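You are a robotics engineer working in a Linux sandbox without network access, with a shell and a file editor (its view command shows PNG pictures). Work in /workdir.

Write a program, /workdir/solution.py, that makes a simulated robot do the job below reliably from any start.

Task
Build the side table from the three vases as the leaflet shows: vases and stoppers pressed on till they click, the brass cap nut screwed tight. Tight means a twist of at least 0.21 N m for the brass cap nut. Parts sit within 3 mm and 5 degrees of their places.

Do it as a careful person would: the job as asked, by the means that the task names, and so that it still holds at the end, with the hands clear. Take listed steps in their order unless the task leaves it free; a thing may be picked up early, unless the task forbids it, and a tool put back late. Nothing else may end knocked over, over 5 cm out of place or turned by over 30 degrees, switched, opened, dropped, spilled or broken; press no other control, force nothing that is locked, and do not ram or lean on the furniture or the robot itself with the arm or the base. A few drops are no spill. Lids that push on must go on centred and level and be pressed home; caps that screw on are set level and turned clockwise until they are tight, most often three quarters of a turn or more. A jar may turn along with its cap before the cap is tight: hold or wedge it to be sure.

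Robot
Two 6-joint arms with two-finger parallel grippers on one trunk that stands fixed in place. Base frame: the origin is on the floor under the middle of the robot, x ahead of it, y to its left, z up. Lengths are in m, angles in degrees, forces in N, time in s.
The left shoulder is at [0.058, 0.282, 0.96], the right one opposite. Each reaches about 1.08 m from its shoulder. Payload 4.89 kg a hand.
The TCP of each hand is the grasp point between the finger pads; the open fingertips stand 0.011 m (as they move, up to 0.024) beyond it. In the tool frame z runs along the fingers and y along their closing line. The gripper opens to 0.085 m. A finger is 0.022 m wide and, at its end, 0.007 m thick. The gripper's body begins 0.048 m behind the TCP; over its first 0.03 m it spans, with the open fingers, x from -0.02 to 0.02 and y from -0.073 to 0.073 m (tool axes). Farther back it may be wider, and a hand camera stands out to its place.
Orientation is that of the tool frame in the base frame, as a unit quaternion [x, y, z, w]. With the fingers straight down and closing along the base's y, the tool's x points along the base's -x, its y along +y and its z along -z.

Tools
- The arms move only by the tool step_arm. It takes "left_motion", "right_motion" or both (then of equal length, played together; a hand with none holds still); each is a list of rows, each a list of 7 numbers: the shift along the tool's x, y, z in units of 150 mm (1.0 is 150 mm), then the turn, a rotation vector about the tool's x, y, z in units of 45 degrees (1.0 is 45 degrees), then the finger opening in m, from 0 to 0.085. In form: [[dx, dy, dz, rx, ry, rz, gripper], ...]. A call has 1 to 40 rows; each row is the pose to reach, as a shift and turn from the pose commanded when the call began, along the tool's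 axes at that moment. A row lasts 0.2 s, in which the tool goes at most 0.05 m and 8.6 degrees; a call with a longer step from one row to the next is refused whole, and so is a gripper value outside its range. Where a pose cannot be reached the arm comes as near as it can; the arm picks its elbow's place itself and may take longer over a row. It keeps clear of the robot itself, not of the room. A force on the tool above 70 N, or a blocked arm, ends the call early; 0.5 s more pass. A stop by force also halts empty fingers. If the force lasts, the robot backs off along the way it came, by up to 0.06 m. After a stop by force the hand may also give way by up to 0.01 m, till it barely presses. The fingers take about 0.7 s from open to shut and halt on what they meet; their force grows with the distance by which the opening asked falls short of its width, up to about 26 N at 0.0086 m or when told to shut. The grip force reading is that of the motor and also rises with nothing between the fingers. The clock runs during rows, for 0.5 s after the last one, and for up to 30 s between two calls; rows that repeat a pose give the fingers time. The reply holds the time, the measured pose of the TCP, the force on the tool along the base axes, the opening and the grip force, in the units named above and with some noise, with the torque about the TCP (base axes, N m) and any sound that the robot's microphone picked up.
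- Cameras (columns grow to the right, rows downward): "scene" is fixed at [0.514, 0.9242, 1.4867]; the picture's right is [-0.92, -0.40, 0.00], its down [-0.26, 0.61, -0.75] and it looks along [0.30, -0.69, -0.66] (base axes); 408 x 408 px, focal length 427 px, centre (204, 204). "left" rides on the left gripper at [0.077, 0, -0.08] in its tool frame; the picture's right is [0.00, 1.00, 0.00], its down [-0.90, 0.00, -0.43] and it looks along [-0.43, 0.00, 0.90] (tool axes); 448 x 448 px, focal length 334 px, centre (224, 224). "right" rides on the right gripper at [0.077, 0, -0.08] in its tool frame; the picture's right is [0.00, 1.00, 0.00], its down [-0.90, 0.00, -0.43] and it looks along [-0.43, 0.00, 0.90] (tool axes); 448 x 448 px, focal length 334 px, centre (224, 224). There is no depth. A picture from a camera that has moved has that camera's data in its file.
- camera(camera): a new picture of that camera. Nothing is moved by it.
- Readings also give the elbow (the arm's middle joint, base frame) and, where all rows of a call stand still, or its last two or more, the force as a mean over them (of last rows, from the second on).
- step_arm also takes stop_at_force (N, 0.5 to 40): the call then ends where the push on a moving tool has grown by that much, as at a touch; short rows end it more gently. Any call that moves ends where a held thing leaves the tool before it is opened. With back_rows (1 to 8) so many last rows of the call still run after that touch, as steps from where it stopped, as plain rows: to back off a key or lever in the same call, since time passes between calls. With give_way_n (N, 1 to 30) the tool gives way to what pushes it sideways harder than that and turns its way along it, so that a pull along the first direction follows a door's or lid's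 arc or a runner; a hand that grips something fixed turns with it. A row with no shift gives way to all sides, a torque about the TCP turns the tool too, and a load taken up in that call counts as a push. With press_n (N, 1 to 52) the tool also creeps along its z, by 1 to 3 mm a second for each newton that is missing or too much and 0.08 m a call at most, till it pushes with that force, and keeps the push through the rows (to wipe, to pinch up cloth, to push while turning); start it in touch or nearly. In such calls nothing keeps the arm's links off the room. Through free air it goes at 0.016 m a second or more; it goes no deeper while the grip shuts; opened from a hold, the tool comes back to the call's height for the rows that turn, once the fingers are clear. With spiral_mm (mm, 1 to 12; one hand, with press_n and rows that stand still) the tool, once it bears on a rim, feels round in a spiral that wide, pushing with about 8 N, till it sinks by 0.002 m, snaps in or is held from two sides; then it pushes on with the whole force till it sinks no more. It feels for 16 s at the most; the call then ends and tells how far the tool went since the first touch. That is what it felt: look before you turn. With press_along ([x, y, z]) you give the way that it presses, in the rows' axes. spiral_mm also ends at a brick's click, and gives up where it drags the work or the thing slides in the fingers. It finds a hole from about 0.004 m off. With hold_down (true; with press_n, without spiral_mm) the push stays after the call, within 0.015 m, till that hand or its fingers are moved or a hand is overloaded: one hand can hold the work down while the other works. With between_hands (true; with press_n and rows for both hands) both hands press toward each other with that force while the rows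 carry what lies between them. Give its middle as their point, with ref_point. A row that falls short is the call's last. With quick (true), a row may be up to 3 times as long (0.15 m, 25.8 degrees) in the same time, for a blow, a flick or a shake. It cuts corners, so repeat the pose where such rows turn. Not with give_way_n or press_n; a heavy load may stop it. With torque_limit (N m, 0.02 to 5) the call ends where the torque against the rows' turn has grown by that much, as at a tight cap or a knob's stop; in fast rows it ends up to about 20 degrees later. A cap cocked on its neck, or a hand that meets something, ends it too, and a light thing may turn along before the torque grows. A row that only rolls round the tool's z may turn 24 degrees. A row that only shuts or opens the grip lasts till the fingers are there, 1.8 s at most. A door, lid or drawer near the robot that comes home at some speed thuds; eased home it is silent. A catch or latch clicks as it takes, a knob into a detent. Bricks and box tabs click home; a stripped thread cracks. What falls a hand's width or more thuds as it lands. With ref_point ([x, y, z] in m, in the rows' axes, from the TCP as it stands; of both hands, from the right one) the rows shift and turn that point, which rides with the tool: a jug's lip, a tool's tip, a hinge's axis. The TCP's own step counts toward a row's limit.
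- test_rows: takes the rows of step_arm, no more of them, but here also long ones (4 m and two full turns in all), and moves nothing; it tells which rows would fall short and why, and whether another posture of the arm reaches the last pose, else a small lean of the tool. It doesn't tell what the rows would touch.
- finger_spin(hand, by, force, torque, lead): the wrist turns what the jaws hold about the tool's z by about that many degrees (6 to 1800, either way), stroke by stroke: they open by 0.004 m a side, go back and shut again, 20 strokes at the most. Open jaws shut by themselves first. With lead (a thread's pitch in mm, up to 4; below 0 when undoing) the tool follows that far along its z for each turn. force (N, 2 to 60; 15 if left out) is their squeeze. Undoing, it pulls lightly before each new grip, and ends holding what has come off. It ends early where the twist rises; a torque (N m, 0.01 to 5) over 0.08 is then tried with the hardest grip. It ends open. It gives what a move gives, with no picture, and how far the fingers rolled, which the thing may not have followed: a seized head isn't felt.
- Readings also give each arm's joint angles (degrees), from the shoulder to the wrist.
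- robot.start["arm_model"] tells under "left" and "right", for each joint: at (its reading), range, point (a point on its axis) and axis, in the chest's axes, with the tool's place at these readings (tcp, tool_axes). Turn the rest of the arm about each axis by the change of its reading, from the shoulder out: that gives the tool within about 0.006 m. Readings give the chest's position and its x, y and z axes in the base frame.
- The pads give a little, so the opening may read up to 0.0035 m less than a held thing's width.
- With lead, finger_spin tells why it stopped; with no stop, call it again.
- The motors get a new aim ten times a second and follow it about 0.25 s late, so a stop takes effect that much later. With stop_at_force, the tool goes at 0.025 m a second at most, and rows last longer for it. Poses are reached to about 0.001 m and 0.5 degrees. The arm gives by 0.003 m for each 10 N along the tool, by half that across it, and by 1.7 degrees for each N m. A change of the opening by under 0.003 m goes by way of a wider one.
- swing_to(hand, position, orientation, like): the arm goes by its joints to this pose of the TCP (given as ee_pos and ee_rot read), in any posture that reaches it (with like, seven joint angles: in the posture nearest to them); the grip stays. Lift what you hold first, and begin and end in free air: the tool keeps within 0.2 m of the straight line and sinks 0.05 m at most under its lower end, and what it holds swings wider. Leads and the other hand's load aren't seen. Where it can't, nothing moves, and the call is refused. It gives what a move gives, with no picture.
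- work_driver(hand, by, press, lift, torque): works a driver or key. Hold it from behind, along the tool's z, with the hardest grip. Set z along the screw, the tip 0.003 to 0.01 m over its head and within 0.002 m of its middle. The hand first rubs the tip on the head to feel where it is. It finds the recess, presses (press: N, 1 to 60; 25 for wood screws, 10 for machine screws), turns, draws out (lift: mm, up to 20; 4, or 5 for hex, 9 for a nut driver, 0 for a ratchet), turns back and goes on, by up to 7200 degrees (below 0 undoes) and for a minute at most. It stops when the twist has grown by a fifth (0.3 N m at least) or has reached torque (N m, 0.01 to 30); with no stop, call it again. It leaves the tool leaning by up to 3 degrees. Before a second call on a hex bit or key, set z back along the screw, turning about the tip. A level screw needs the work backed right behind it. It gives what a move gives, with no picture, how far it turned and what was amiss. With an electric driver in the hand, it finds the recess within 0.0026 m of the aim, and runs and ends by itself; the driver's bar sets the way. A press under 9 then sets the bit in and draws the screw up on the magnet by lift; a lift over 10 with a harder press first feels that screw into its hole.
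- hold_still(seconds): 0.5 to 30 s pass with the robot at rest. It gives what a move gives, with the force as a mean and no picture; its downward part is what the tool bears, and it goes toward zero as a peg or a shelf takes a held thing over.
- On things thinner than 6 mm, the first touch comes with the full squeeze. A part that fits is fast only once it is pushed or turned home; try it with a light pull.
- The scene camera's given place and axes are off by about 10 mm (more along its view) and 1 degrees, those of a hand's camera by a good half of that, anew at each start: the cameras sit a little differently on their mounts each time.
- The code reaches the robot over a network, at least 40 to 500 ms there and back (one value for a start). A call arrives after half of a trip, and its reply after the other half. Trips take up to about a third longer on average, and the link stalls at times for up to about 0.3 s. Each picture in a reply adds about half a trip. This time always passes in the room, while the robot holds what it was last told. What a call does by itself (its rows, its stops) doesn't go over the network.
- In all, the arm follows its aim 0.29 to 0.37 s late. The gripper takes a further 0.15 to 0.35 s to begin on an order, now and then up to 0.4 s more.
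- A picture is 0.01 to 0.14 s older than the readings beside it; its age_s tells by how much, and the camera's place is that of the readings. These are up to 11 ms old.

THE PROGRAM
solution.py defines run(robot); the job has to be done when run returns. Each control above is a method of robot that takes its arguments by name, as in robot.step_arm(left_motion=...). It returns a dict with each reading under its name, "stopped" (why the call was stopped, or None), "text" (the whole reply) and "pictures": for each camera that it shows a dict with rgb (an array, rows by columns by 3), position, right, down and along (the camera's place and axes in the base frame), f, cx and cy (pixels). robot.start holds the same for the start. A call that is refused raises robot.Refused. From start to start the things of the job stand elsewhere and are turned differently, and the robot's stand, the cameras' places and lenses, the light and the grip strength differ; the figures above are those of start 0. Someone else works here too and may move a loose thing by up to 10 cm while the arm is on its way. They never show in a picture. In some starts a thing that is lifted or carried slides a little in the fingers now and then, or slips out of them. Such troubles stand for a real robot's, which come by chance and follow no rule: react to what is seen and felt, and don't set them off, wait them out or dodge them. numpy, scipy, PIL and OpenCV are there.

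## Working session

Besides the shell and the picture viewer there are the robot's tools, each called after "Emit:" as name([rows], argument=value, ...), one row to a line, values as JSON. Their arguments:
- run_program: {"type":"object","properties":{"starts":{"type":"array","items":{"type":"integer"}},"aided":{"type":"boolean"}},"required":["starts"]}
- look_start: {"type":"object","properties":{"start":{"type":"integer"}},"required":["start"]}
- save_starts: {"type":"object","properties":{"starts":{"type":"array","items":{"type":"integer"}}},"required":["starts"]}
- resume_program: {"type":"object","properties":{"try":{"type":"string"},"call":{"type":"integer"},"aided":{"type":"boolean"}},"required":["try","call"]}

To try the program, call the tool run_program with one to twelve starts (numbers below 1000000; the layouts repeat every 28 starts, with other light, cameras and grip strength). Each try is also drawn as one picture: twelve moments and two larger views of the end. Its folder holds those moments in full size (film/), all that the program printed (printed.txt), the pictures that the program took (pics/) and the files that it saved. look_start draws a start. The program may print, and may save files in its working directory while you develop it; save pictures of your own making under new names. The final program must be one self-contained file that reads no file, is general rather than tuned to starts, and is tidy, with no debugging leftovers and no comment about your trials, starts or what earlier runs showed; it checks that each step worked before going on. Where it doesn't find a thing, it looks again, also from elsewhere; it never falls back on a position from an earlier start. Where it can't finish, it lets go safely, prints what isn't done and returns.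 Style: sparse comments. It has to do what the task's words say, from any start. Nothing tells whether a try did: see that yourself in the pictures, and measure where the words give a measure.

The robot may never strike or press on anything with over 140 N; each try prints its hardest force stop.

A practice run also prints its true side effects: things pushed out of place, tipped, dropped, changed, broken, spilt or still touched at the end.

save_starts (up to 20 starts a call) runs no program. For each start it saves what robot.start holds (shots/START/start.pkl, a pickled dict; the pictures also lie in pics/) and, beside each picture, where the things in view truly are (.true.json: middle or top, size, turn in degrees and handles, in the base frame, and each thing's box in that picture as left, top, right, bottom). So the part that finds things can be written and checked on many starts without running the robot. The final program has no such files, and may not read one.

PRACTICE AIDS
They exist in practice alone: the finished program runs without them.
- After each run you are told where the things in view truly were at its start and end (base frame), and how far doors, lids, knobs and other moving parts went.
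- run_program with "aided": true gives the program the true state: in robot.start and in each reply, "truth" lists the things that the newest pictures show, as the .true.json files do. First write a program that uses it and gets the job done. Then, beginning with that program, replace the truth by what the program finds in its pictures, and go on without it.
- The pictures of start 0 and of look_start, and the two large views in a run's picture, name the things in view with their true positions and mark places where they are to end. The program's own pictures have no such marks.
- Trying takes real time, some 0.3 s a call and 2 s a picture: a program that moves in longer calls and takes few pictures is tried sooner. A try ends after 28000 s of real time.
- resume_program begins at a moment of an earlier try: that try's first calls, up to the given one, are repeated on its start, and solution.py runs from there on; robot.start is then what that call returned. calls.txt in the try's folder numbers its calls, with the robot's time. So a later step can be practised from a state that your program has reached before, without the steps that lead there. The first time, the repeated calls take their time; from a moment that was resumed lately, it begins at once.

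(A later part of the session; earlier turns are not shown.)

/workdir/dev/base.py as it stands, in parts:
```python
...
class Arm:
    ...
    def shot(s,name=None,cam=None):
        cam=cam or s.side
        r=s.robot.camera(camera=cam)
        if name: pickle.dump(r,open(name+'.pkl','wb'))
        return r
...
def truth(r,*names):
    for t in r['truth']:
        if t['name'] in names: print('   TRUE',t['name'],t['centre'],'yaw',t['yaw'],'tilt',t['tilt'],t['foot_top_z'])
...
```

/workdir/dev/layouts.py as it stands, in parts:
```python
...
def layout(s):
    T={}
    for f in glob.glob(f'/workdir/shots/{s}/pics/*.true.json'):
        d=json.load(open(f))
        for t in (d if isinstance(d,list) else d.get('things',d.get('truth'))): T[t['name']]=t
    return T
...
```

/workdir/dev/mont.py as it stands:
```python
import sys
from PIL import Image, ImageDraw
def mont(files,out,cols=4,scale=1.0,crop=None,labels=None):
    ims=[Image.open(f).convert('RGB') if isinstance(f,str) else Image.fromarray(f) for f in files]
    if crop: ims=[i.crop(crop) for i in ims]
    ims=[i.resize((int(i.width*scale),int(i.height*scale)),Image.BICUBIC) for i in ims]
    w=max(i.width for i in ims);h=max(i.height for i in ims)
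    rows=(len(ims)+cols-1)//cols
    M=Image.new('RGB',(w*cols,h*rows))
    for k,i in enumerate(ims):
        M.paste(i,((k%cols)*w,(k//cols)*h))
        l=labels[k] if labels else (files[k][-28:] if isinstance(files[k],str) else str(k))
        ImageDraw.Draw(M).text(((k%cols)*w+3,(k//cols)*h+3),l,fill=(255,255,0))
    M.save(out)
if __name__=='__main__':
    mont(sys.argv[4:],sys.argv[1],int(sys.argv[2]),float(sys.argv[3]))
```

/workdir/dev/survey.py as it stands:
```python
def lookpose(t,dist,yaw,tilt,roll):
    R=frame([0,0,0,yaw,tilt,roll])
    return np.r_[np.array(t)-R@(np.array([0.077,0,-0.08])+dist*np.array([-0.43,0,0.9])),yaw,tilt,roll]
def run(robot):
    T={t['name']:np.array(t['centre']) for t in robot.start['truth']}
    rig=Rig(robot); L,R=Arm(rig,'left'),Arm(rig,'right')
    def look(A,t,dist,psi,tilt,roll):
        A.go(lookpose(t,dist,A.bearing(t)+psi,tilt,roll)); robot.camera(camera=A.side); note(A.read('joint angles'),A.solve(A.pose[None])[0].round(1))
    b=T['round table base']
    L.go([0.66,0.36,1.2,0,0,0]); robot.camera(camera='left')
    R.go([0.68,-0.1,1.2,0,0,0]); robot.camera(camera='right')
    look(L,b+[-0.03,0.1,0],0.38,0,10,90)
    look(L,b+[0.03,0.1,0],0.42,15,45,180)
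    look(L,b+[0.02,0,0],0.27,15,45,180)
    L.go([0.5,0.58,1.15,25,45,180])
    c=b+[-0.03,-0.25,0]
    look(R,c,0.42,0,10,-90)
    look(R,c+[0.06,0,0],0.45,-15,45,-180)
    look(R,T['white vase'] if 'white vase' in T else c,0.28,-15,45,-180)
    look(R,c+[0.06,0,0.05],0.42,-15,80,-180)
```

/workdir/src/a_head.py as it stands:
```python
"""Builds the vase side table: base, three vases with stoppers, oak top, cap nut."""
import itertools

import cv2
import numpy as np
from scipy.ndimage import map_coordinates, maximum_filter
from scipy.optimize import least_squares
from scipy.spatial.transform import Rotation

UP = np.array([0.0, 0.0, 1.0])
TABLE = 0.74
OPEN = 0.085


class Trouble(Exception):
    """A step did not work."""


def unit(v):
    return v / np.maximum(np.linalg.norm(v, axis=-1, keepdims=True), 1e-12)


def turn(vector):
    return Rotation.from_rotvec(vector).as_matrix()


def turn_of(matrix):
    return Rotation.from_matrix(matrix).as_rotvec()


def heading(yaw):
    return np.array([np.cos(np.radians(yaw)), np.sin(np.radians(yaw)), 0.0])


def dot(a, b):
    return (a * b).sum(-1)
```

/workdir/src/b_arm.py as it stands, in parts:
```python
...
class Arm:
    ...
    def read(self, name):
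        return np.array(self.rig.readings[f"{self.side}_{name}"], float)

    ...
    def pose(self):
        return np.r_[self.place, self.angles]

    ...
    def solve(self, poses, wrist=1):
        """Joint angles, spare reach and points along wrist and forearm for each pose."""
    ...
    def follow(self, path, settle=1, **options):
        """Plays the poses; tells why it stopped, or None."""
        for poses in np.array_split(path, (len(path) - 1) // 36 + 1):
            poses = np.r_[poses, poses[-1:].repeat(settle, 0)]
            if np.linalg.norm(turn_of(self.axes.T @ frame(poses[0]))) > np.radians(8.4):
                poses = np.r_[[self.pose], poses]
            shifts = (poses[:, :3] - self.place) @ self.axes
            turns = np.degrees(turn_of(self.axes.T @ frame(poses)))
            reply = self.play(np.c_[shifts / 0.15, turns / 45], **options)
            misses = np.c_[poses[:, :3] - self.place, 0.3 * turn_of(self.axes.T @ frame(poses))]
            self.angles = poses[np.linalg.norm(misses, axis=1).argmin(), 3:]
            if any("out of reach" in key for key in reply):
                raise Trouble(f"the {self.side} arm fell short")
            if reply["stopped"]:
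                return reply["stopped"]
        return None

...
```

View /workdir/view/a.png

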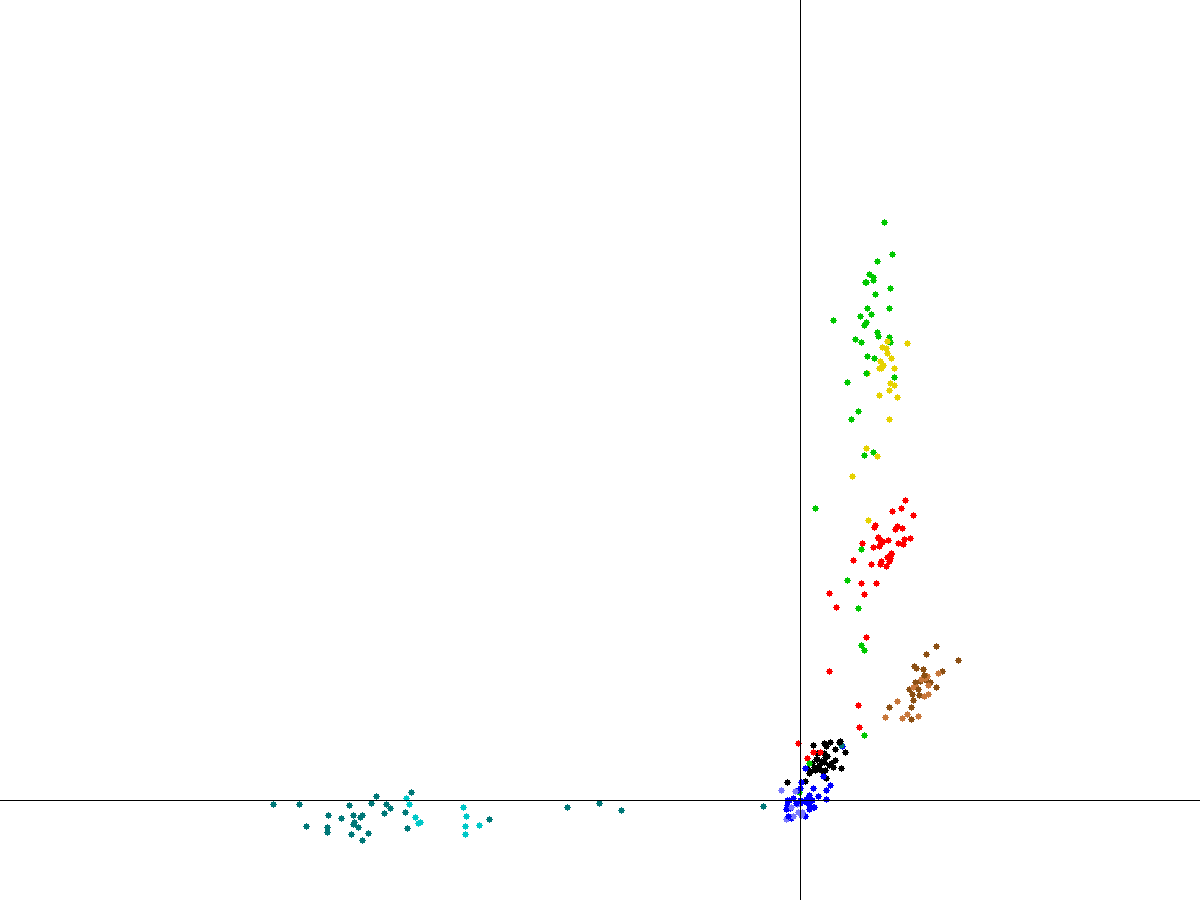

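```bash
cd /workdir && cat > src/c_parts.py <<'E'
def revolved(profile, count):
    """Points on the rings of a profile of (height, radius) pairs."""
    angles = np.linspace(0, 2 * np.pi, count, endpoint=False)
    return np.array([(r * np.cos(a), r * np.sin(a), z) for z, r in profile for a in angles])


class Part:
    """A turned part: convex lumps and sharp rings, each as (height, radius) pairs in mm."""

    def __init__(self, name, colour, lumps, waist=0, girth=0, rest=0):
        self.name, self.colour = name, colour
        self.lumps = [np.array(lump, float) / 1000 for lump in lumps]
        self.shells = [revolved(lump, 72) for lump in self.lumps]
        self.height, self.radius = np.concatenate(self.lumps).max(0)
        self.waist, self.girth, self.rest = waist / 1000, girth / 1000, TABLE + rest / 1000
        self.foot, self.axes = None, np.eye(3)

    def world(self, points):
        return self.foot + points @ self.axes.T


def vase(colour, radius):
    body = [(0, .5), (.12, .66), (.28, .8), (.5, .92), (.75, .985), (1, 1), (1.2, .965), (1.45, .87), (1.68, .71), (1.85, .52)]
    lip = [(2.1, .39), (2.3, .51), (2.36, .49), (2.4, .42)]
    lumps = [radius * np.array(body), radius * np.array(lip), [(2.4 * radius, .29 * radius + 2.5)]]
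    return Part(f"{colour} vase", colour, lumps, waist=2.3 * radius, girth=1.01 * radius)


def stopper(colour, radius, peg):
    lumps = [[(15, radius), (27, radius)], [(27, radius)], [(0, .53 * radius), (15, .53 * radius)], peg]
    return Part(f"{colour} stopper", colour, lumps, waist=23, girth=2 * radius)


def kit():
    """The parts in the leaflet's order."""
    peg, stud = [(27, 5), (43, 5), (45, 3.5)], [(27, 4), (47.5, 4), (49, 2.5)]
    return [
        Part("base", "wood", [[(0, 105), (28, 105)], [(28, 105)], [(28, 5), (44, 5), (46, 3.5)]]),
        vase("white", 55), stopper("white", 29, peg),
        vase("teal", 49), stopper("teal", 26, peg),
        vase("yellow", 43), stopper("yellow", 23, stud),
        Part("oak top", "wood", [[(0, 125), (12, 125)], [(12, 125)], [(12, 4.7)]], waist=6, girth=12, rest=50),
        Part("cap nut", "yellow", [[(0, 16), (13, 16), (17, 13)], [(17, 13)]], waist=11.5, girth=32),
    ]


E
cat > src/d_vision.py <<'E'
def ramp(value, zero, one):
    return np.clip((value - zero) / (one - zero), 0, 1)


def sample(image, pixels):
    flat = pixels.reshape(-1, 2).T[::-1]
    layers = [map_coordinates(layer, flat, order=1) for layer in np.atleast_3d(image).transpose(2, 0, 1)]
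    return np.stack(layers, -1).reshape(pixels.shape[:-1] + image.shape[2:])


def fingertip(width):
    return 0.024 - 0.013 * (width / OPEN) ** 2.4


class Picture:
    """A hand camera's picture; the arm's mount correction is applied to its given pose."""

    def __init__(self, arm, shot):
        self.arm = arm
        self.place = np.array(shot["position"], float)
        self.axes = np.column_stack([shot["right"], shot["down"], shot["along"]])
        self.focal, self.centre = shot["f"], np.array([shot["cx"], shot["cy"]]) - 0.5
        self.rgb = cv2.GaussianBlur(np.asarray(shot["rgb"], np.float32) / 255, (0, 0), 0.7)
        self.lab = cv2.cvtColor(self.rgb, cv2.COLOR_RGB2Lab)
        half, tip = arm.width / 2, fingertip(arm.width)
        boxes = [((-.011, .011), (half, half + .008), (-.03, tip)),
                 ((-.013, .013), (half + .005, half + .015), (-.04, tip - .012)),
                 ((-.02, .02), (half, half + .06), (-.06, tip - .04))]
        self.fingers = [arm.place + np.array(list(itertools.product(*box))) * [1, side, 1] @ arm.axes.T
                        for box in boxes for side in (1, -1)]

    @property
    def eye(self):
        return self.place + self.axes @ self.arm.mount[:3]

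    def project(self, points):
        seen = (points - self.eye) @ (self.axes @ turn(self.arm.mount[3:]))
        return self.centre + self.focal * seen[..., :2] / seen[..., 2:].clip(0.01)

    def clear_of(self, shells, margin=2):
        """Mask of the pixels that neither the fingers nor the given shells cover."""
        mask = np.zeros(self.rgb.shape[:2], np.float32)
        mask[3:-3, 3:-3] = 1
        for shell in [*self.fingers, *shells]:
            hull = cv2.convexHull(self.project(shell).round().astype(np.int32))
            cv2.fillConvexPoly(mask, hull, 0)
        return cv2.erode(mask, cv2.getStructuringElement(cv2.MORPH_ELLIPSE, (2 * margin + 1,) * 2))

    @functools.cached_property
    def colours(self):
        """How well each pixel suits each colour, judged against the work surface."""
        logs = np.log(self.rgb + 0.016)
        tint = np.dstack([logs[..., 0] - logs[..., 1], logs[..., 1] - logs[..., 2], logs[..., 1]])
        usual = np.array([0.06, 0.11, -0.45])
        spots = sample(tint, self.project(grid((0.66, 0.9), (-0.3, 0.6), 0.01, TABLE)))
        spots = spots[(np.abs(spots - usual) < [0.1, 0.1, 0.4]).all(-1)]
        if len(spots) > 80:
            tint += usual - np.median(spots, 0)
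        red, yellow, light = np.moveaxis(tint, -1, 0)
        return {
            "white": ramp(red + yellow, 0.12, 0.06) * ramp(red, -0.2, -0.1) * ramp(light, -0.85, -0.6),
            "teal": ramp(red, -0.04, -0.25),
            "yellow": ramp(yellow, 0.2, 0.45) * ramp(yellow - 1.8 * red, 0, 0.15),
            "wood": ramp(red, 0.11, 0.2) * ramp(yellow - 1.8 * red, 0.1, -0.05),
        }

    def outline(self, part, others):
        """The part's visible edges: points in its own frame and their normals in the picture."""
        shells = [thing.world(shell) for thing in [part, *others] for shell in thing.shells]
        depths = [np.linalg.norm(shell.mean(0) - self.eye) for shell in shells]
        points, normals = [np.zeros((0, 3))], [np.zeros((0, 2))]
        for own, shell, depth in zip(part.shells, shells, depths):
            pixels = self.project(shell)
            loop = cv2.convexHull(pixels.astype(np.float32), returnPoints=False)[:, 0]
            loop = np.r_[loop, loop[0]]
            run = np.r_[0, np.linalg.norm(np.diff(pixels[loop], axis=0), axis=1).cumsum()]
            if run[-1] < 45:
                continue
            stations = np.linspace(0, run[-1], int(np.clip(run[-1] / 4, 16, 120)), endpoint=False)
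            edge = np.column_stack([np.interp(stations, run, column) for column in own[loop].T])
            pixels = self.project(part.world(edge))
            along = unit(np.roll(pixels, -1, 0) - np.roll(pixels, 1, 0))
            shown = sample(self.clear_of([s for s, d in zip(shells, depths) if d < depth]), pixels) > 0.5
            points.append(edge[shown])
            normals.append(along[shown, ::-1] * [1, -1])
        return np.concatenate(points), np.concatenate(normals)

    def contrast(self, pixels, normals, span=0.75):
        change = sample(self.lab, pixels + span * normals) - sample(self.lab, pixels - span * normals)
        return np.linalg.norm(change, axis=-1)


def grid(xs, ys, step, z):
    x, y = np.meshgrid(np.arange(*xs, step), np.arange(*ys, step), indexing="ij")
    return np.stack([x, y, np.full_like(x, z)], -1)


class Edges:
    """The picture's edges that lie within reach of a part's outline."""

    def __init__(self, picture, part, others, reach):
        self.picture, self.part = picture, part
        self.points, self.normals = picture.outline(part, others)
        pixels = picture.project(part.world(self.points))
        offsets = np.arange(-reach - 0.5, reach + 0.6, 0.5)
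        normals = self.normals[:, None]
        contrast = np.mean([picture.contrast(pixels[:, None] + offsets[:, None] * normals
                                             + side * normals[..., ::-1] * [1, -1], normals) for side in (-1, 1)], 0)
        before, middle, after = contrast[:, :-2], contrast[:, 1:-1], contrast[:, 2:]
        peaks = (middle > before) * (middle >= after) * middle / (middle + 6)
        best = np.arange(len(pixels)), (peaks * np.exp(-0.5 * (offsets[1:-1] / reach) ** 2)).argmax(1)
        vertex = (after - before)[best] / (2 * middle - before - after)[best].clip(1e-3)
        self.found = pixels + (offsets[1:-1][best[1]] + 0.25 * vertex.clip(-1, 1))[:, None] * self.normals
        self.weights = ramp(peaks[best], 0.15, 0.45)

    def misses(self, foot, axes):
        return dot(self.picture.project(foot + self.points @ axes.T) - self.found, self.normals)


def softened(misses, scale):
    return np.sign(misses) * scale * np.sqrt(np.log1p((misses / scale) ** 2))


def slide(part, pictures, others, shifts, turns=((0, 0, 0),)):
    """Moves the part by that shift and turn about its waist which puts most of its outline on edges."""
    waist = part.waist * UP
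    shifts, turns = np.reshape(shifts, (-1, 3)), turn(np.array(turns, float)) @ part.axes
    score = np.zeros((len(shifts), len(turns)))
    for picture in pictures:
        points, normals = picture.outline(part, others)
        placed = part.world(waist) + shifts[:, None, None] + (points - waist) @ turns.transpose(0, 2, 1)
        pixels = picture.project(placed)
        contrast = (picture.contrast(pixels, normals, 1.2) - picture.contrast(pixels, normals[:, ::-1] * [1, -1], 1.2)).clip(0)
        score += (contrast / (contrast + 5)).sum(-1)
    shift, axes = np.unravel_index(score.argmax(), score.shape)
    part.foot, part.axes = part.world(waist) + shifts[shift] - turns[axes] @ waist, turns[axes]


def refine(part, pictures, others, freedom):
    """Fits the outline to the edges and returns the share of it that they bear out.

    Each row of freedom is a likely shift and turn of the part about its waist.
    """
    waist = part.waist * UP
    pivot, upright = part.world(waist), part.axes

    def posed(amounts):
        change = amounts @ freedom
        axes = turn(change[3:]) @ upright
        return pivot + change[:3] - axes @ waist, axes

    def cost(amounts):
        return np.concatenate([amounts, *(e.weights * softened(e.misses(*posed(amounts)), reach / 4) for e in edges)])

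    amounts = np.zeros(len(freedom))
    for reach in (5, 3, 2, 2):
        edges = [Edges(picture, part, others, reach) for picture in pictures]
        amounts = least_squares(cost, amounts, max_nfev=12).x
        part.foot, part.axes = posed(amounts)
    hits = np.concatenate([e.weights * ramp(np.abs(e.misses(part.foot, part.axes)), 1.4, 0.7) for e in edges])
    return hits.sum() / max(len(hits), 20)


def calibrate(arms, pictures, parts):
    """Fits the cameras' mounts and the standing parts' places to all pictures at once."""
    spread = np.tile([0.005] * 3 + [0.01] * 3, len(arms))
    feet = np.array([part.foot for part in parts])

    def cost(values):
        for arm, mount in zip(arms, (values[:len(spread)] * spread).reshape(-1, 6)):
            arm.mount = mount
        for part, foot, shift in zip(parts, feet, values[len(spread):].reshape(-1, 2)):
            part.foot = foot + 0.02 * np.r_[shift, 0]
        return np.concatenate([values, *(e.weights * softened(e.misses(e.part.foot, e.part.axes), reach / 4) for e in edges)])

    values = np.r_[np.concatenate([arm.mount for arm in arms]) / spread, np.zeros(2 * len(parts))]
    for reach in (14, 10, 6, 4, 2.5, 2):
        edges = [Edges(picture, part, [p for p in parts if p is not part], reach) for picture in pictures for part in parts]
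        edges = [e for e in edges if len(e.points) > 8]
        values = least_squares(cost, values, max_nfev=6).x
        cost(values)


E
cat > dev/vis.py <<'E'
import sys,pickle,glob,functools,time,re; sys.path.insert(0,'/workdir/dev')
from layouts import layout
from mont import mont
for _f in sorted(glob.glob('/workdir/src/*.py')): exec(compile(open(_f).read(),_f,'exec'))
np.set_printoptions(suppress=True,precision=2,linewidth=200)
TN={'base':'round table base','oak top':'oak table top','cap nut':'brass cap nut'}
class FakeRig: readings={}
def arms():
    rig=FakeRig(); return {s:Arm(rig,s) for s in ('left','right')}
def load(files,A):
    out=[]
    for f in files:
        r=pickle.load(open(f,'rb')); A['left'].rig.readings=r
        for c,p in r['pictures'].items():
            if c!='scene': q=Picture(A[c],p); q.file=f; q.reply=r; out.append(q)
    return out
def true_kit(start):
    T=layout(start%28); K=kit()
    for p in K:
        t=T.get(TN.get(p.name,p.name))
        if t: p.foot=np.r_[t['centre'][:2],p.rest]
    return [p for p in K if p.foot is not None]
def draw(pic,parts,s=2):
    im=cv2.resize((pic.rgb*255).clip(0,255).astype(np.uint8),None,fx=s,fy=s,interpolation=cv2.INTER_CUBIC)
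    for f in pic.fingers: cv2.polylines(im,[cv2.convexHull(((pic.project(f)+.5)*s).astype(np.int32))],True,(0,80,255))
    for p in parts:
        pts,n=pic.outline(p,[o for o in parts if o is not p])
        for u,v in (pic.project(p.world(pts))+.5)*s-.5: im[int(v):int(v)+2,int(u):int(u)+2]=(255,0,0)
    return im
def startof(d): return int(re.search(r'start(\d+)',d).group(1))
E
sed -i 's/^import itertools/import functools\nimport itertools/' src/a_head.py
cat > /tmp/t.py <<'E'
exec(open('dev/vis.py').read())
for d in sorted(glob.glob('runs/01[45]_*')):
    A=arms(); P=load(sorted(glob.glob(d+'/shot*.pkl')),A); K=true_kit(startof(d)); F=np.array([p.foot for p in K]); t=time.time()
    calibrate(list(A.values()),P,K)
    E=[[Edges(q,p,[o for o in K if o is not p],2) for p in K] for q in P]
    res=[np.median(np.abs(np.concatenate([e.misses(e.part.foot,e.part.axes)[e.weights>.5] for e in ee]))) for ee in E]
    print(d,round(time.time()-t),*[a.mount*([1000]*3+[57.3]*3) for a in A.values()],np.array(res)); print('    ',((np.array([p.foot for p in K])-F)[:,:2]*1000).round(1).ravel())
    if 'start0' in d: mont([draw(P[i],K) for i in (3,5,7,10)],'view/a.png',2)
E
python3 /tmp/t.py
```

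```text
runs/014_start0 5 [-2.53  2.36 -4.59 -0.73  0.96 -0.95] [ 5.24 -0.32 11.13 -0.06 -0.36 -0.22] [0.46 0.59 0.51 0.33 0.52 0.57 0.96 0.47 0.68 1.06 0.8  0.35]
     [ 1.4  1.6  1.7  0.6  0.8  0.3  1.6 -0.7  0.1 -0.6  1.2 -0.5  0.9 -0.2 -1.2  4.1 -0.2  0.1]
runs/015_start104 3 [ 5.42  1.87 -6.96 -0.57 -0.9  -0.32] [-11.45   6.99  -1.47  -1.     0.96   0.25] [0.41 0.71 0.53 0.46 0.51 0.5  0.52]
     [-0.3 -1.6  5.  -4.7  3.4 -4.   3.7 -7.   0.9 -6.1  1.7 -5.6  0.8 -5.4  0.3  1.   1.6 -6.2]
runs/015_start127 2 [-0.56 -4.05 -9.04  0.31  0.16 -0.41] [-13.57  -2.89  -1.51   0.12   1.15   0.38] [0.35 0.71 0.82 0.51 0.57 0.58 0.3 ]
     [ 0.1  0.9  4.  -1.3 -1.2 -3.9  3.3 -4.1  0.4 -2.5  1.2 -4.5  1.5 -3.5 -2.2  1.8  0.6 -4.4]
runs/015_start143 3 [ 1.29 -3.11 -9.57 -0.8   0.07 -0.48] [-9.93 -1.74  6.95 -0.35  0.48  0.37] [0.44 0.7  0.55 0.42 0.52 0.5  1.01]
     [ 1.   0.1  6.8 -3.6  1.9 -5.2  4.9 -5.5  0.9 -5.8  0.  -4.7  0.3 -5.5  0.4  2.6  0.3 -1.7]
runs/015_start192 3 [  1.99  -1.98 -18.85  -0.09   0.02  -0.43] [-12.75   2.13  -7.55  -0.33   0.57   0.01] [0.39 0.84 0.61 0.39 0.59 0.37 0.41]
     [-0.  -0.9  1.4 -4.1  0.1 -4.1  1.6 -4.3 -1.4 -4.   0.5 -4.4 -0.9 -4.7 -1.   2.3  0.4 -4.2]
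runs/015_start28 3 [ -3.24  -1.13 -10.35  -0.64   0.77   0.13] [-10.84   4.53 -11.3   -0.23  -0.16   0.53] [0.24 0.62 0.46 0.36 0.61 0.76 0.41]
     [ 0.7  1.1  2.7 -1.1  0.7 -2.1  2.5 -2.1  0.4 -3.2  1.7 -2.3  0.6 -3.3 -2.4  3.3 -0.2 -2.1]
runs/015_start41 3 [ -5.39 -11.09  -0.13  -0.42  -0.18  -0.19] [-7.38  1.65 -2.37 -0.14  0.55 -0.31] [0.45 0.61 0.52 0.42 0.45 0.9  0.2 ]
     [-0.4  0.8  1.  -1.8  1.8 -2.1  0.9 -2.9 -1.9 -2.7 -0.3 -3.2 -2.3 -1.7 -1.7  3.6 -1.5 -2. ]
runs/015_start74 3 [ -5.54   0.75 -12.27   0.09   0.41  -0.68] [-4.8  -6.74 -1.93  0.04  0.55 -0.36] [0.42 0.95 0.57 0.37 0.58 0.49 0.44]
     [-0.7 -0.7  3.3 -3.4 -1.  -4.6  2.4 -4.9 -1.1 -4.9  0.3 -4.3 -1.  -5.5 -2.7  2.1 -1.4 -6.2]
runs/015_start93 3 [  1.33  -1.33 -11.4   -0.38   0.5    0.11] [-12.94   0.59 -12.33  -0.23   1.2    0.45] [0.43 0.68 0.48 0.56 0.65 0.41 0.46]
     [-0.7 -1.4  6.6 -4.4  2.1 -4.7  5.  -5.6  2.1 -6.5  1.4 -6.2  0.6 -5.3  0.1  1.8  0.9 -6.3]
```

View /workdir/view/a.png

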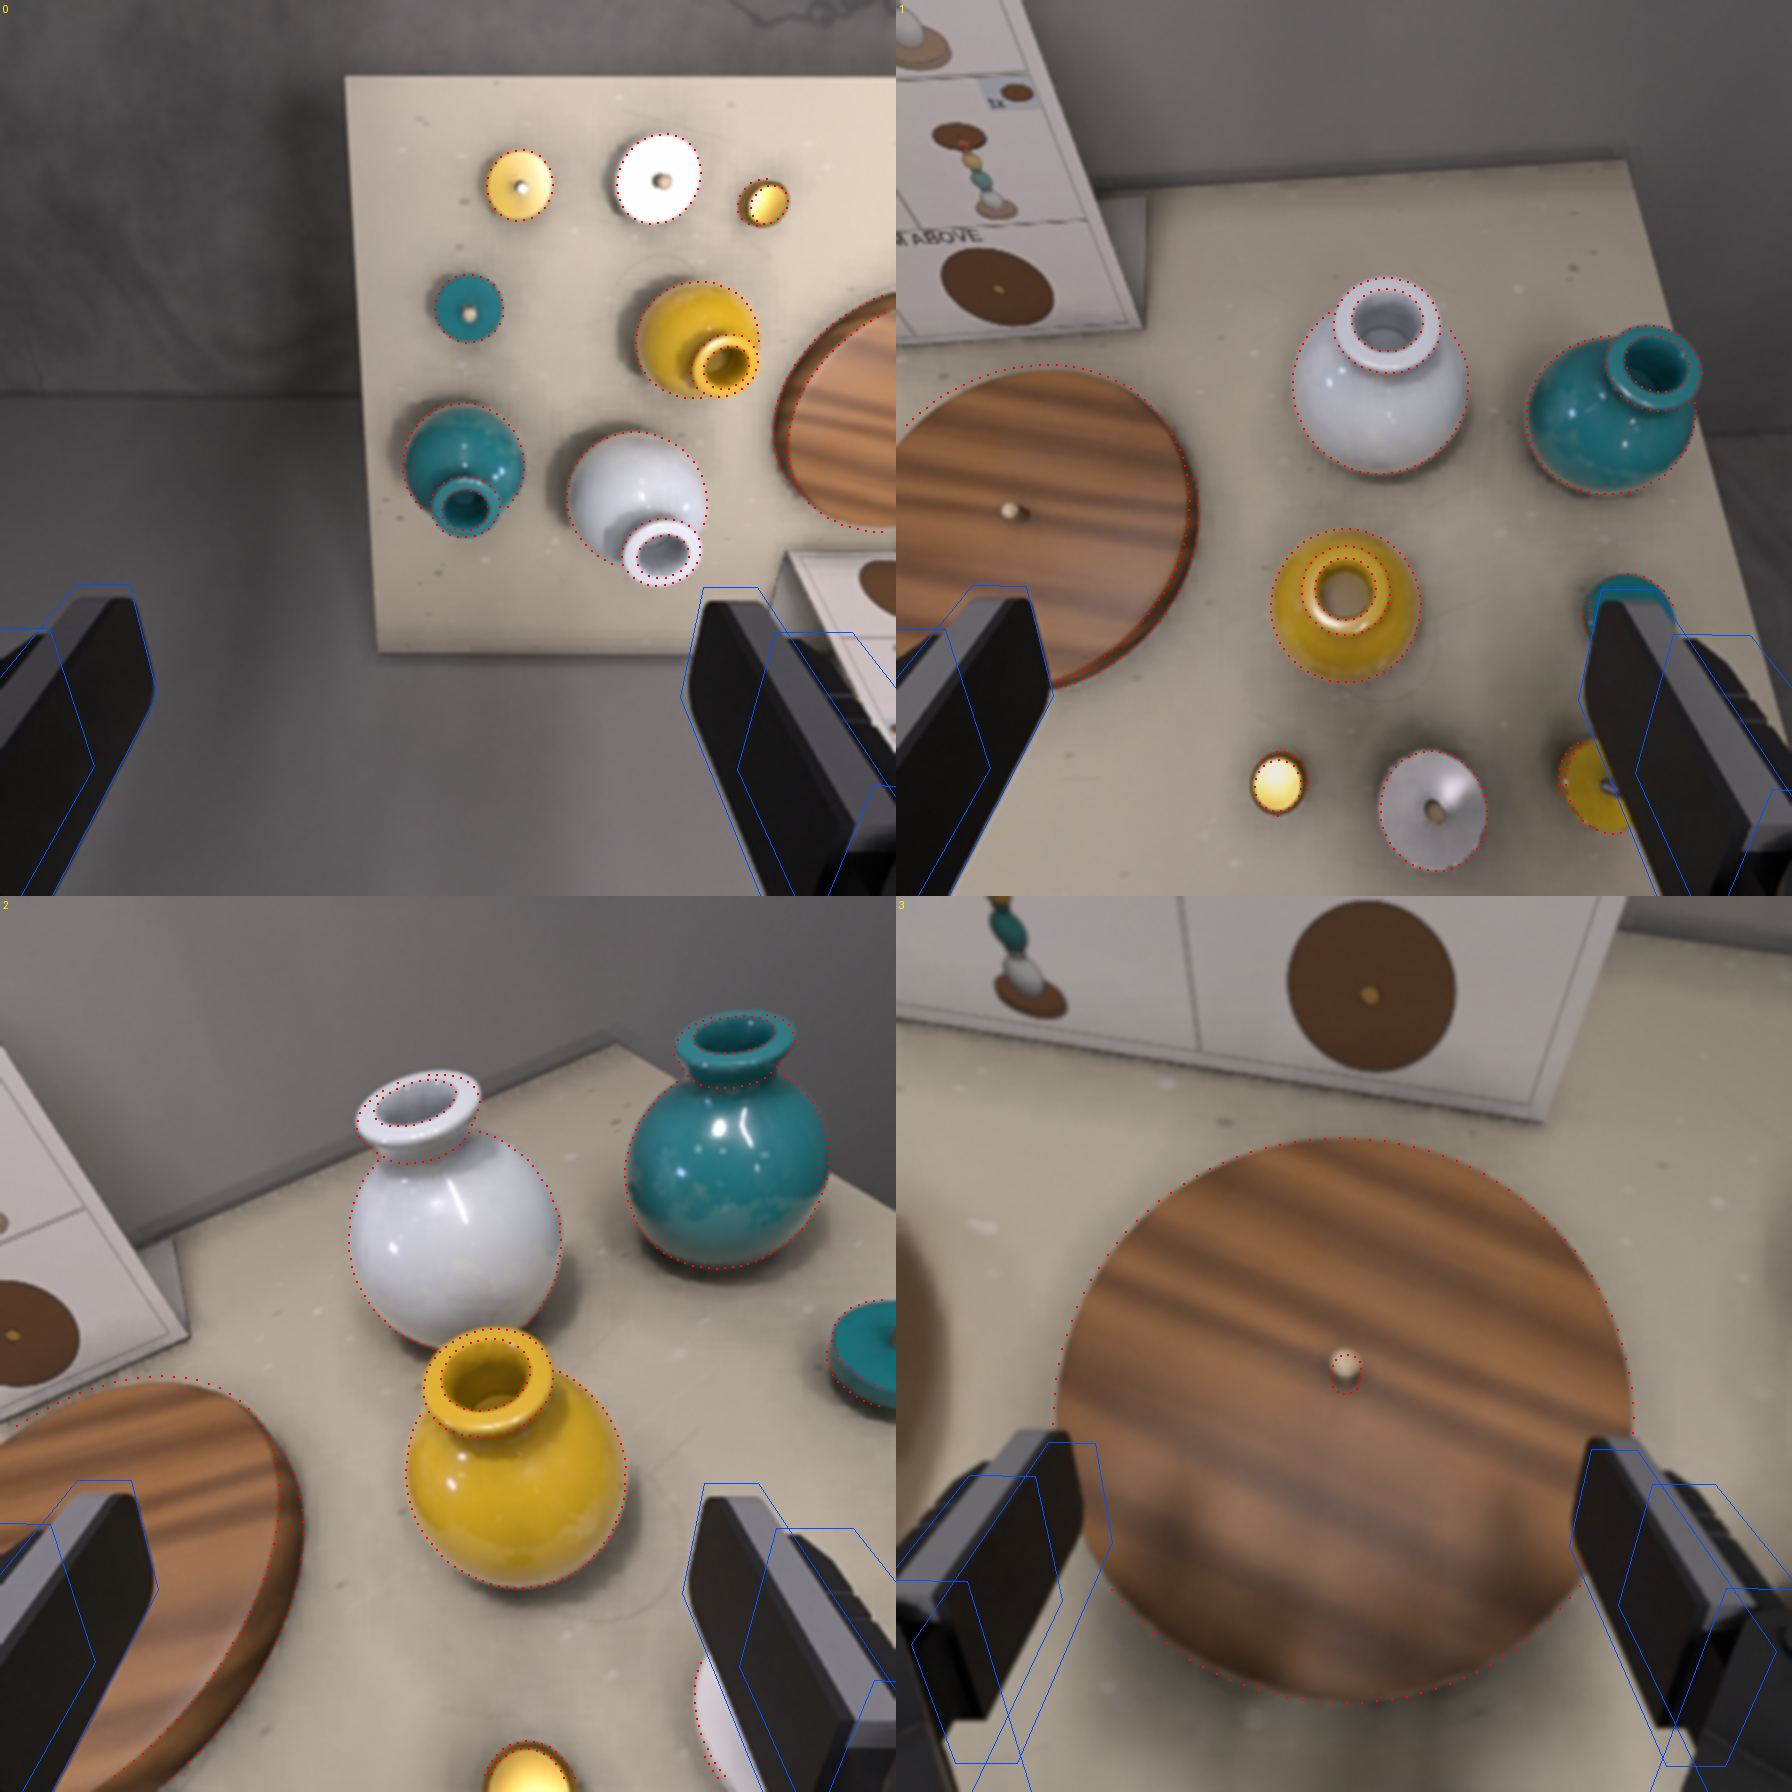

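```bash
cd /workdir && sed -i 's/L.go(\[0.5,0.58,1.15,25,45,180\])/look(L,b+[0.05,0.1,0.04],0.36,15,80,180); look(L,b+[-0.04,0.25,0.06],0.3,-20,35,0); L.go([0.5,0.58,1.15,35,20,0])/' dev/survey.py && python3 - <<'E'
import re
s=open('src/b_arm.py').read()
s=s.replace("(len(path) - 1) // 36 + 1","(len(path) - 1) // 22 + 1")
open('src/b_arm.py','w').write(s)
s=open('dev/survey.py').read()
s+='''    T={k:np.array(t['centre']) for k,t in robot.truth.items()}
    look(R,T['yellow stopper']+[0.03,0,0],0.25,-15,40,-180)
    look(R,T['brass cap nut'],0.25,-15,0,-90)
    look(R,T['brass cap nut'],0.27,0,20,0)
'''
open('dev/survey.py','w').write(s)
E
cat src/a_head.py src/b_arm.py dev/survey.py dev/probe.py > solution.py
```

```text
(no output)
```

Emit:
run_program(starts=[74,143,16], aided=true)

```text
start 74: the program ran to its end; ended at 50 s after 30 calls; force stops 0; side effects: none; picture: runs/017_start74/film.png
truly, at the start (base frame, m): round table base middle [0.891, 0.197, 0.763], turned -91.0 degrees; oak table top middle [0.85, 0.45, 0.796], turned -90.0 degrees; white vase middle [1.017, -0.027, 0.806], turned -71.0 degrees; white stopper middle [0.733, 0.007, 0.762], turned 78.0 degrees; teal vase middle [0.915, -0.211, 0.799], turned -72.0 degrees; teal stopper middle [0.815, -0.096, 0.762], turned -164.0 degrees; yellow vase middle [0.854, 0.007, 0.792], turned -20.0 degrees; yellow stopper middle [0.776, -0.208, 0.764], turned 166.0 degrees; brass cap nut middle [0.699, -0.224, 0.748], turned 30.0 degrees
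truly, at the end (base frame, m): round table base middle [0.891, 0.197, 0.763], turned -91.0 degrees; oak table top middle [0.85, 0.45, 0.796], turned -90.0 degrees; white vase middle [1.017, -0.027, 0.806], turned -71.0 degrees; white stopper middle [0.733, 0.007, 0.762], turned 78.0 degrees; teal vase middle [0.915, -0.211, 0.799], turned -72.0 degrees; teal stopper middle [0.815, -0.096, 0.762], turned -164.0 degrees; yellow vase middle [0.854, 0.007, 0.792], turned -20.0 degrees; yellow stopper middle [0.776, -0.208, 0.764], turned 166.0 degrees; brass cap nut middle [0.699, -0.224, 0.748], turned 30.0 degrees

start 143: the program ran to its end; ended at 55 s after 30 calls; force stops 0; side effects: none; picture: runs/017_start143/film.png
truly, at the start (base frame, m): round table base middle [0.859, 0.177, 0.763], turned -88.0 degrees; oak table top middle [0.8, 0.45, 0.796], turned -90.0 degrees; white vase middle [0.986, -0.015, 0.806], turned -107.0 degrees; white stopper middle [0.793, -0.135, 0.762], turned -116.0 degrees; teal vase middle [0.938, -0.188, 0.799], turned -117.0 degrees; teal stopper middle [0.798, -0.227, 0.762], turned 167.0 degrees; yellow vase middle [0.677, -0.035, 0.792], turned -17.0 degrees; yellow stopper middle [0.698, -0.155, 0.764], turned -178.0 degrees; brass cap nut middle [0.704, 0.17, 0.748], turned -111.0 degrees
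truly, at the end (base frame, m): round table base middle [0.859, 0.177, 0.763], turned -88.0 degrees; oak table top middle [0.8, 0.45, 0.796], turned -90.0 degrees; white vase middle [0.986, -0.015, 0.806], turned -107.0 degrees; white stopper middle [0.793, -0.135, 0.762], turned -116.0 degrees; teal vase middle [0.938, -0.188, 0.799], turned -117.0 degrees; teal stopper middle [0.798, -0.227, 0.762], turned 167.0 degrees; yellow vase middle [0.677, -0.035, 0.792], turned -17.0 degrees; yellow stopper middle [0.698, -0.155, 0.764], turned -178.0 degrees; brass cap nut middle [0.704, 0.17, 0.748], turned -111.0 degrees

start 16: the program ran to its end; ended at 55 s after 30 calls; force stops 0; side effects: none; picture: runs/017_start16/film.png
truly, at the start (base frame, m): round table base middle [0.783, 0.283, 0.763], turned -94.0 degrees; oak table top middle [0.8, 0.55, 0.796], turned -90.0 degrees; white vase middle [0.913, 0.095, 0.806], turned -95.0 degrees; white stopper middle [0.785, 0.101, 0.762], turned -179.0 degrees; teal vase middle [0.963, -0.089, 0.799], turned -89.0 degrees; teal stopper middle [0.848, -0.078, 0.762], turned 28.0 degrees; yellow vase middle [0.673, -0.098, 0.792], turned 175.0 degrees; yellow stopper middle [0.763, -0.019, 0.764], turned 177.0 degrees; brass cap nut middle [0.67, 0.093, 0.748], turned -68.0 degrees
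truly, at the end (base frame, m): round table base middle [0.783, 0.283, 0.763], turned -94.0 degrees; oak table top middle [0.8, 0.55, 0.796], turned -90.0 degrees; white vase middle [0.913, 0.095, 0.806], turned -95.0 degrees; white stopper middle [0.785, 0.101, 0.762], turned -179.0 degrees; teal vase middle [0.963, -0.089, 0.799], turned -89.0 degrees; teal stopper middle [0.848, -0.078, 0.762], turned 28.0 degrees; yellow vase middle [0.673, -0.098, 0.792], turned 175.0 degrees; yellow stopper middle [0.763, -0.019, 0.764], turned 177.0 degrees; brass cap nut middle [0.67, 0.093, 0.748], turned -68.0 degrees
```

```bash
cd /workdir && cat > /tmp/m.py <<'E'
exec(open('dev/vis.py').read())
A=arms(); P=load(sorted(glob.glob('runs/017_start16/shot*.pkl')),A)
g=lambda p:list(p.reply['pictures'].values())[0]['rgb']
b=pickle.load(open('runs/003_start1/base_side.pkl','rb'))['pictures']['right']['rgb']
mont([g(P[7]),g(P[8]),b],'view/a.png',3,1.4)
E
python3 /tmp/m.py
```

```text
(no output)
```

View /workdir/view/a.png

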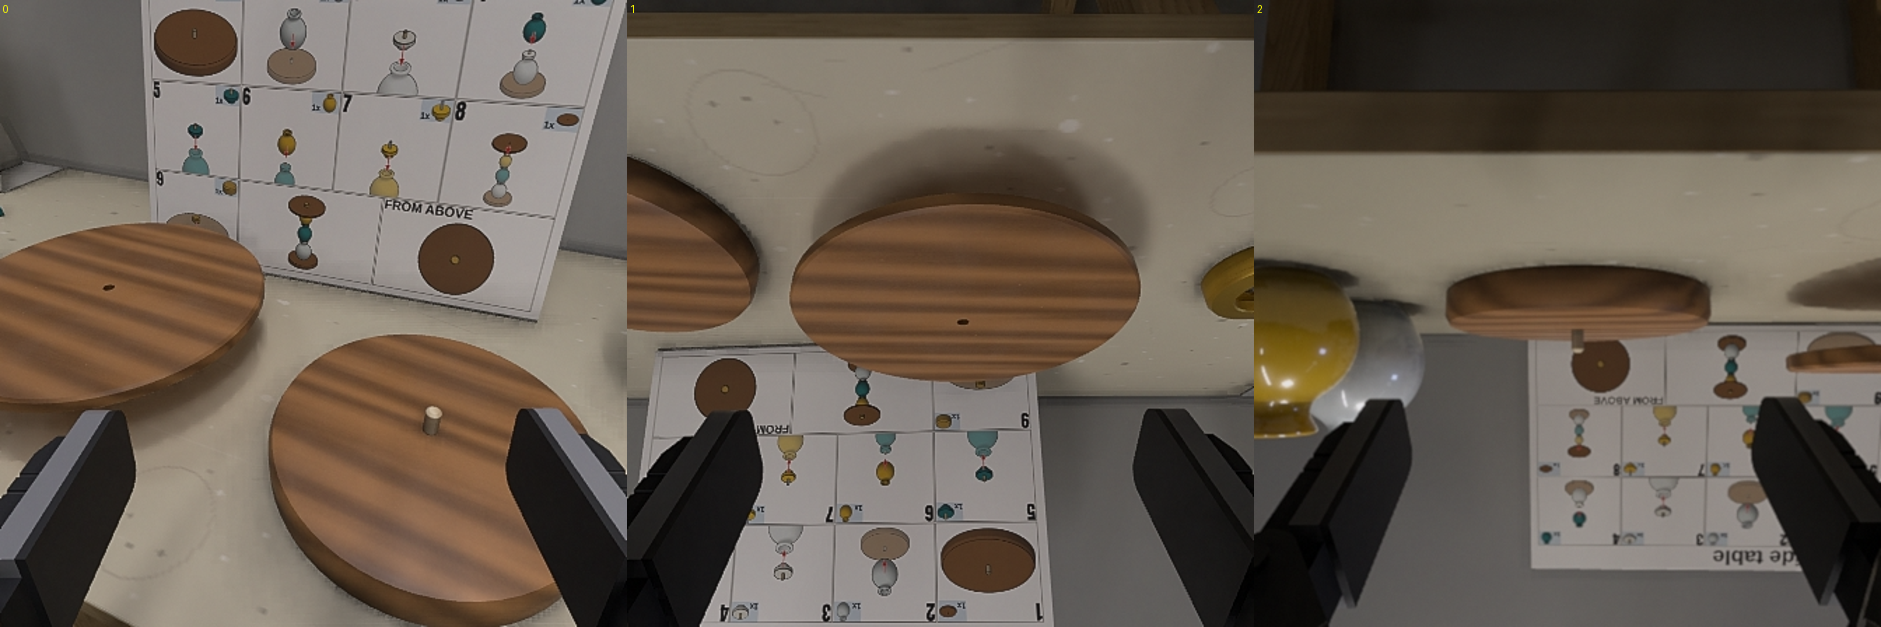

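```bash
cd /workdir && cat > dev/shapefit.py <<'E'
exec(open('dev/vis.py').read())
from scipy.sparse import lil_matrix
ZB=[0,.12,.28,.5,.75,1,1.2,1.45,1.68,1.85]
S0=dict(**{f'b{i}':v*50 for i,v in enumerate([.5,.66,.8,.92,.985,1,.965,.87,.71,.52])},l0=.39*50,l1=.51*50,l2=.49*50,l3=.42*50,mw=18.4,mt=16.7,my=15,mz=0,
  bc=4,bc0=1,bR=105,bring=24,tc=1,tR=125,tring=11,hole=4.7,sc=.5,sR=0,sring=26.5,plug=.53*26,pegr=5,pegc=1.5,nR=16,nz=13,nr=13,nring=13,fs=0,k1=0)
names=list(S0)
def lumps(s):
    s=dict(zip(names,s)); g=type('o',(),s)
    def v(R,m): return [[(z*R,s[f'b{i}']/50*R) for i,z in enumerate(ZB)],[(z*R,s[f'l{i}']/50*R) for i,z in enumerate([2.1,2.3,2.36,2.4])],[(2.4*R+g.mz,m)]]
    def st(R,top,pr): R=R+g.sR; return [[(15,R),(27-g.sc,R),(27,R-g.sc)],[(g.sring,R)],[(0,g.plug/26*R),(15,g.plug/26*R)],[(27,pr),(top-g.pegc,pr),(top,pr-g.pegc)]]
    L=[[[(0,g.bR-g.bc0),(g.bc0,g.bR),(28-g.bc,g.bR),(28,g.bR-g.bc)],[(28,g.pegr),(46-g.pegc,g.pegr),(46,g.pegr-g.pegc)]],v(55,g.mw),st(29,45,g.pegr),v(49,g.mt),st(26,45,g.pegr),v(43,g.my),st(23,49,4),
       [[(0,g.tR),(12-g.tc,g.tR),(12,g.tR-g.tc)],[(g.tring,g.tR)],[(12,g.hole)]],[[(0,g.nR),(g.nz,g.nR),(17,g.nr)],[(17,g.nring)]]]
    return [[np.array(l,float)/1000 for l in p] for p in L]
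runs=[]
for d in sorted(glob.glob('runs/01[47]_*')):
    A=arms(); P=load(sorted(glob.glob(d+'/shot*.pkl')),A); K=true_kit(startof(d)); assert len(K)==9
    F=np.array([p.foot for p in K]); calibrate(list(A.values()),P,K); runs.append((A,P,K,F))
    for q in P: q.f0=q.focal
ns=len(names); x=np.concatenate([list(S0.values())]+[np.r_[A['left'].mount*1000,A['right'].mount*1000,np.zeros(18)] for A,*_ in runs])
def apply(x,shell=False):
    L=lumps(x[:ns])
    for (A,P,K,F),v in zip(runs,x[ns:].reshape(-1,30)):
        A['left'].mount,A['right'].mount=v[:6]/1000,v[6:12]/1000
        for p,f,dv,l in zip(K,F,v[12:].reshape(-1,2),L):
            p.foot=f+np.r_[dv/1000,0]; p.lumps=l
            if shell: p.shells=[revolved(u,72) for u in l]
def res(e,x):
    q=e.picture; f=q.f0*(1+x[ns-2]/1000); M=q.axes@turn(q.arm.mount[3:])
    u=(e.found-q.centre)/f; u=u*(1+x[ns-1]/100*dot(u,u))[:,None]
    n=np.c_[e.normals,-dot(u,e.normals)]; k=np.linalg.norm(n,axis=1); n=(n/k[:,None])@M.T
    h=n@(q.eye-e.part.foot); N=np.c_[n[:,2],np.hypot(n[:,0],n[:,1])]
    H=np.array([(N@l.T).max(1) for l in e.part.lumps]); dep=(e.part.world(e.points)-q.eye)@M[:,2]
    if not hasattr(e,'li'): e.li=np.abs(H-dot(n,e.points)).argmin(0)
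    e.N=N; e.mm=(h-H[e.li,np.arange(len(h))])*1000
    return e.mm/1000/dep*f*k
for reach in (6,4,3,2,2,2):
    apply(x,True)
    E=[[e for e in (Edges(q,p,[o for o in K if o is not p],reach) for q in P for p in K) if len(e.points)>8] for A,P,K,F in runs]
    def part(x,i):
        v=x[ns+30*i:ns+30*i+30]
        return np.concatenate([v[:12]/8,v[12:]/.3]+[e.weights*softened(res(e,x),reach/4) for e in E[i]])
    for it in range(3):
        apply(x); r0=[part(x,i) for i in range(len(runs))]; off=np.r_[0,np.cumsum([len(r) for r in r0])]; J=np.zeros((off[-1]+ns,len(x)))
        for j in range(len(x)):
            y=x.copy(); y[j]+=.01; apply(y)
            for i in (range(len(runs)) if j<ns else [(j-ns)//30]): J[off[i]:off[i+1],j]=(part(y,i)-r0[i])/.01
        J[-ns:,:ns]=np.eye(ns)*.7; r=np.concatenate(r0+[.7*(x[:ns]-list(S0.values()))])
        x=x-.7*np.linalg.solve(J.T@J,J.T@r)
    print(reach,r@r)
apply(x,True)
print({k:round(float(v/(50 if re.fullmatch(r'[bl]\d',k) else 1)),3) for k,v in zip(names,x)})
for (A,P,K,F),v,ee in zip(runs,x[ns:].reshape(-1,30),E):
    print(v[:12]*np.tile([1,1,1,.0573,.0573,.0573],2),np.abs(v[12:]).max().round(2),np.array([np.median(np.abs(np.concatenate([res(e,x)[e.weights>.5] for e in ee if e.picture is q]))) for q in P]))
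for k in range(9):
    ee=[e for E_,(A,P,K,F) in zip(E,runs) for e in E_ if e.part is K[k]]
    print(ee[0].part.name,[(len(m),np.median(m).round(2).item(),np.median(np.abs(m)).round(2).item()) for l in range(len(ee[0].part.lumps)) if len(m:=np.concatenate([res(e,x)[(e.li==l)&(e.weights>.5)] for e in ee]))])
E
time python3 dev/shapefit.py
```

```text
6 9503.346827048486
4 4894.988019002899
3 3643.51017331567
2 2524.3837702408778
2 2516.4632706108414
2 2514.329097269218
{'b0': 0.506, 'b1': 0.636, 'b2': 0.774, 'b3': 0.904, 'b4': 0.98, 'b5': 0.984, 'b6': 0.96, 'b7': 0.879, 'b8': 0.727, 'b9': 0.526, 'l0': 0.257, 'l1': 0.489, 'l2': 0.498, 'l3': 0.49, 'mw': 18.085, 'mt': 16.262, 'my': 14.384, 'mz': 0.232, 'bc': 5.853, 'bc0': 1.462, 'bR': 104.417, 'bring': 24.0, 'tc': 1.0, 'tR': 124.996, 'tring': 9.835, 'hole': 4.7, 'sc': 0.5, 'sR': -0.276, 'sring': 25.97, 'plug': 11.723, 'pegr': 4.734, 'pegc': 1.904, 'nR': 15.399, 'nz': 13.994, 'nr': 13.0, 'nring': 13.278, 'fs': 0.471, 'k1': 0.003}
[ 1.69  7.28  0.72 -0.29  0.34 -0.76  5.04  0.45 11.31  0.05 -0.29 -0.2 ] 0.94 [0.21 0.36 0.24 0.21 0.25 0.26 0.35 0.33 0.25 0.29 0.52 0.36]
[ 1.42  0.01 -4.85 -0.56 -0.03 -0.11  0.5   1.37  9.83  0.1  -0.16  0.36] 1.31 [0.26 0.31 0.15 0.2  0.27 0.3  0.27 0.37 0.47 0.25 0.23 0.32 0.25 0.29 0.63 0.39]
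[-0.95  1.08 10.39 -0.17 -0.06  0.2  -0.42 -1.37 -4.99  0.4  -0.57 -0.01] 0.87 [0.37 0.37 0.21 0.35 0.27 0.16 0.28 0.53 0.34 0.27 0.23 0.31 0.32 0.3  0.25 0.41]
[-4.24  2.44 -5.74  0.13  0.26 -0.47  6.05 -2.71  0.09  0.47 -0.14 -0.23] 0.72 [0.33 0.31 0.41 0.2  0.29 0.3  0.26 0.23 0.44 0.32 0.22 0.4  0.24 0.28 0.34 0.37]
base [(4045, -0.0, 0.24), (203, 0.08, 0.35)]
white vase [(1667, 0.08, 0.28), (675, -0.15, 0.3), (472, -0.05, 0.23)]
white stopper [(300, -0.18, 0.26), (1114, 0.16, 0.23), (10, -0.53, 0.58), (114, 0.03, 0.21)]
teal vase [(1264, -0.1, 0.32), (530, -0.12, 0.41), (375, -0.09, 0.21)]
teal stopper [(184, -0.44, 0.45), (707, 0.1, 0.2), (7, 0.36, 0.38), (81, -0.13, 0.2)]
yellow vase [(1264, -0.19, 0.36), (585, -0.35, 0.45), (385, -0.06, 0.24)]
yellow stopper [(140, -0.63, 0.64), (788, -0.14, 0.21), (15, -0.2, 0.27), (106, -0.41, 0.48)]
oak top [(501, -1.16, 1.16), (1978, 0.09, 0.26)]
cap nut [(371, -0.06, 0.26), (549, 0.06, 0.44)]
real	1m3.084s
user	1m13.450s
sys	0m0.411s
```

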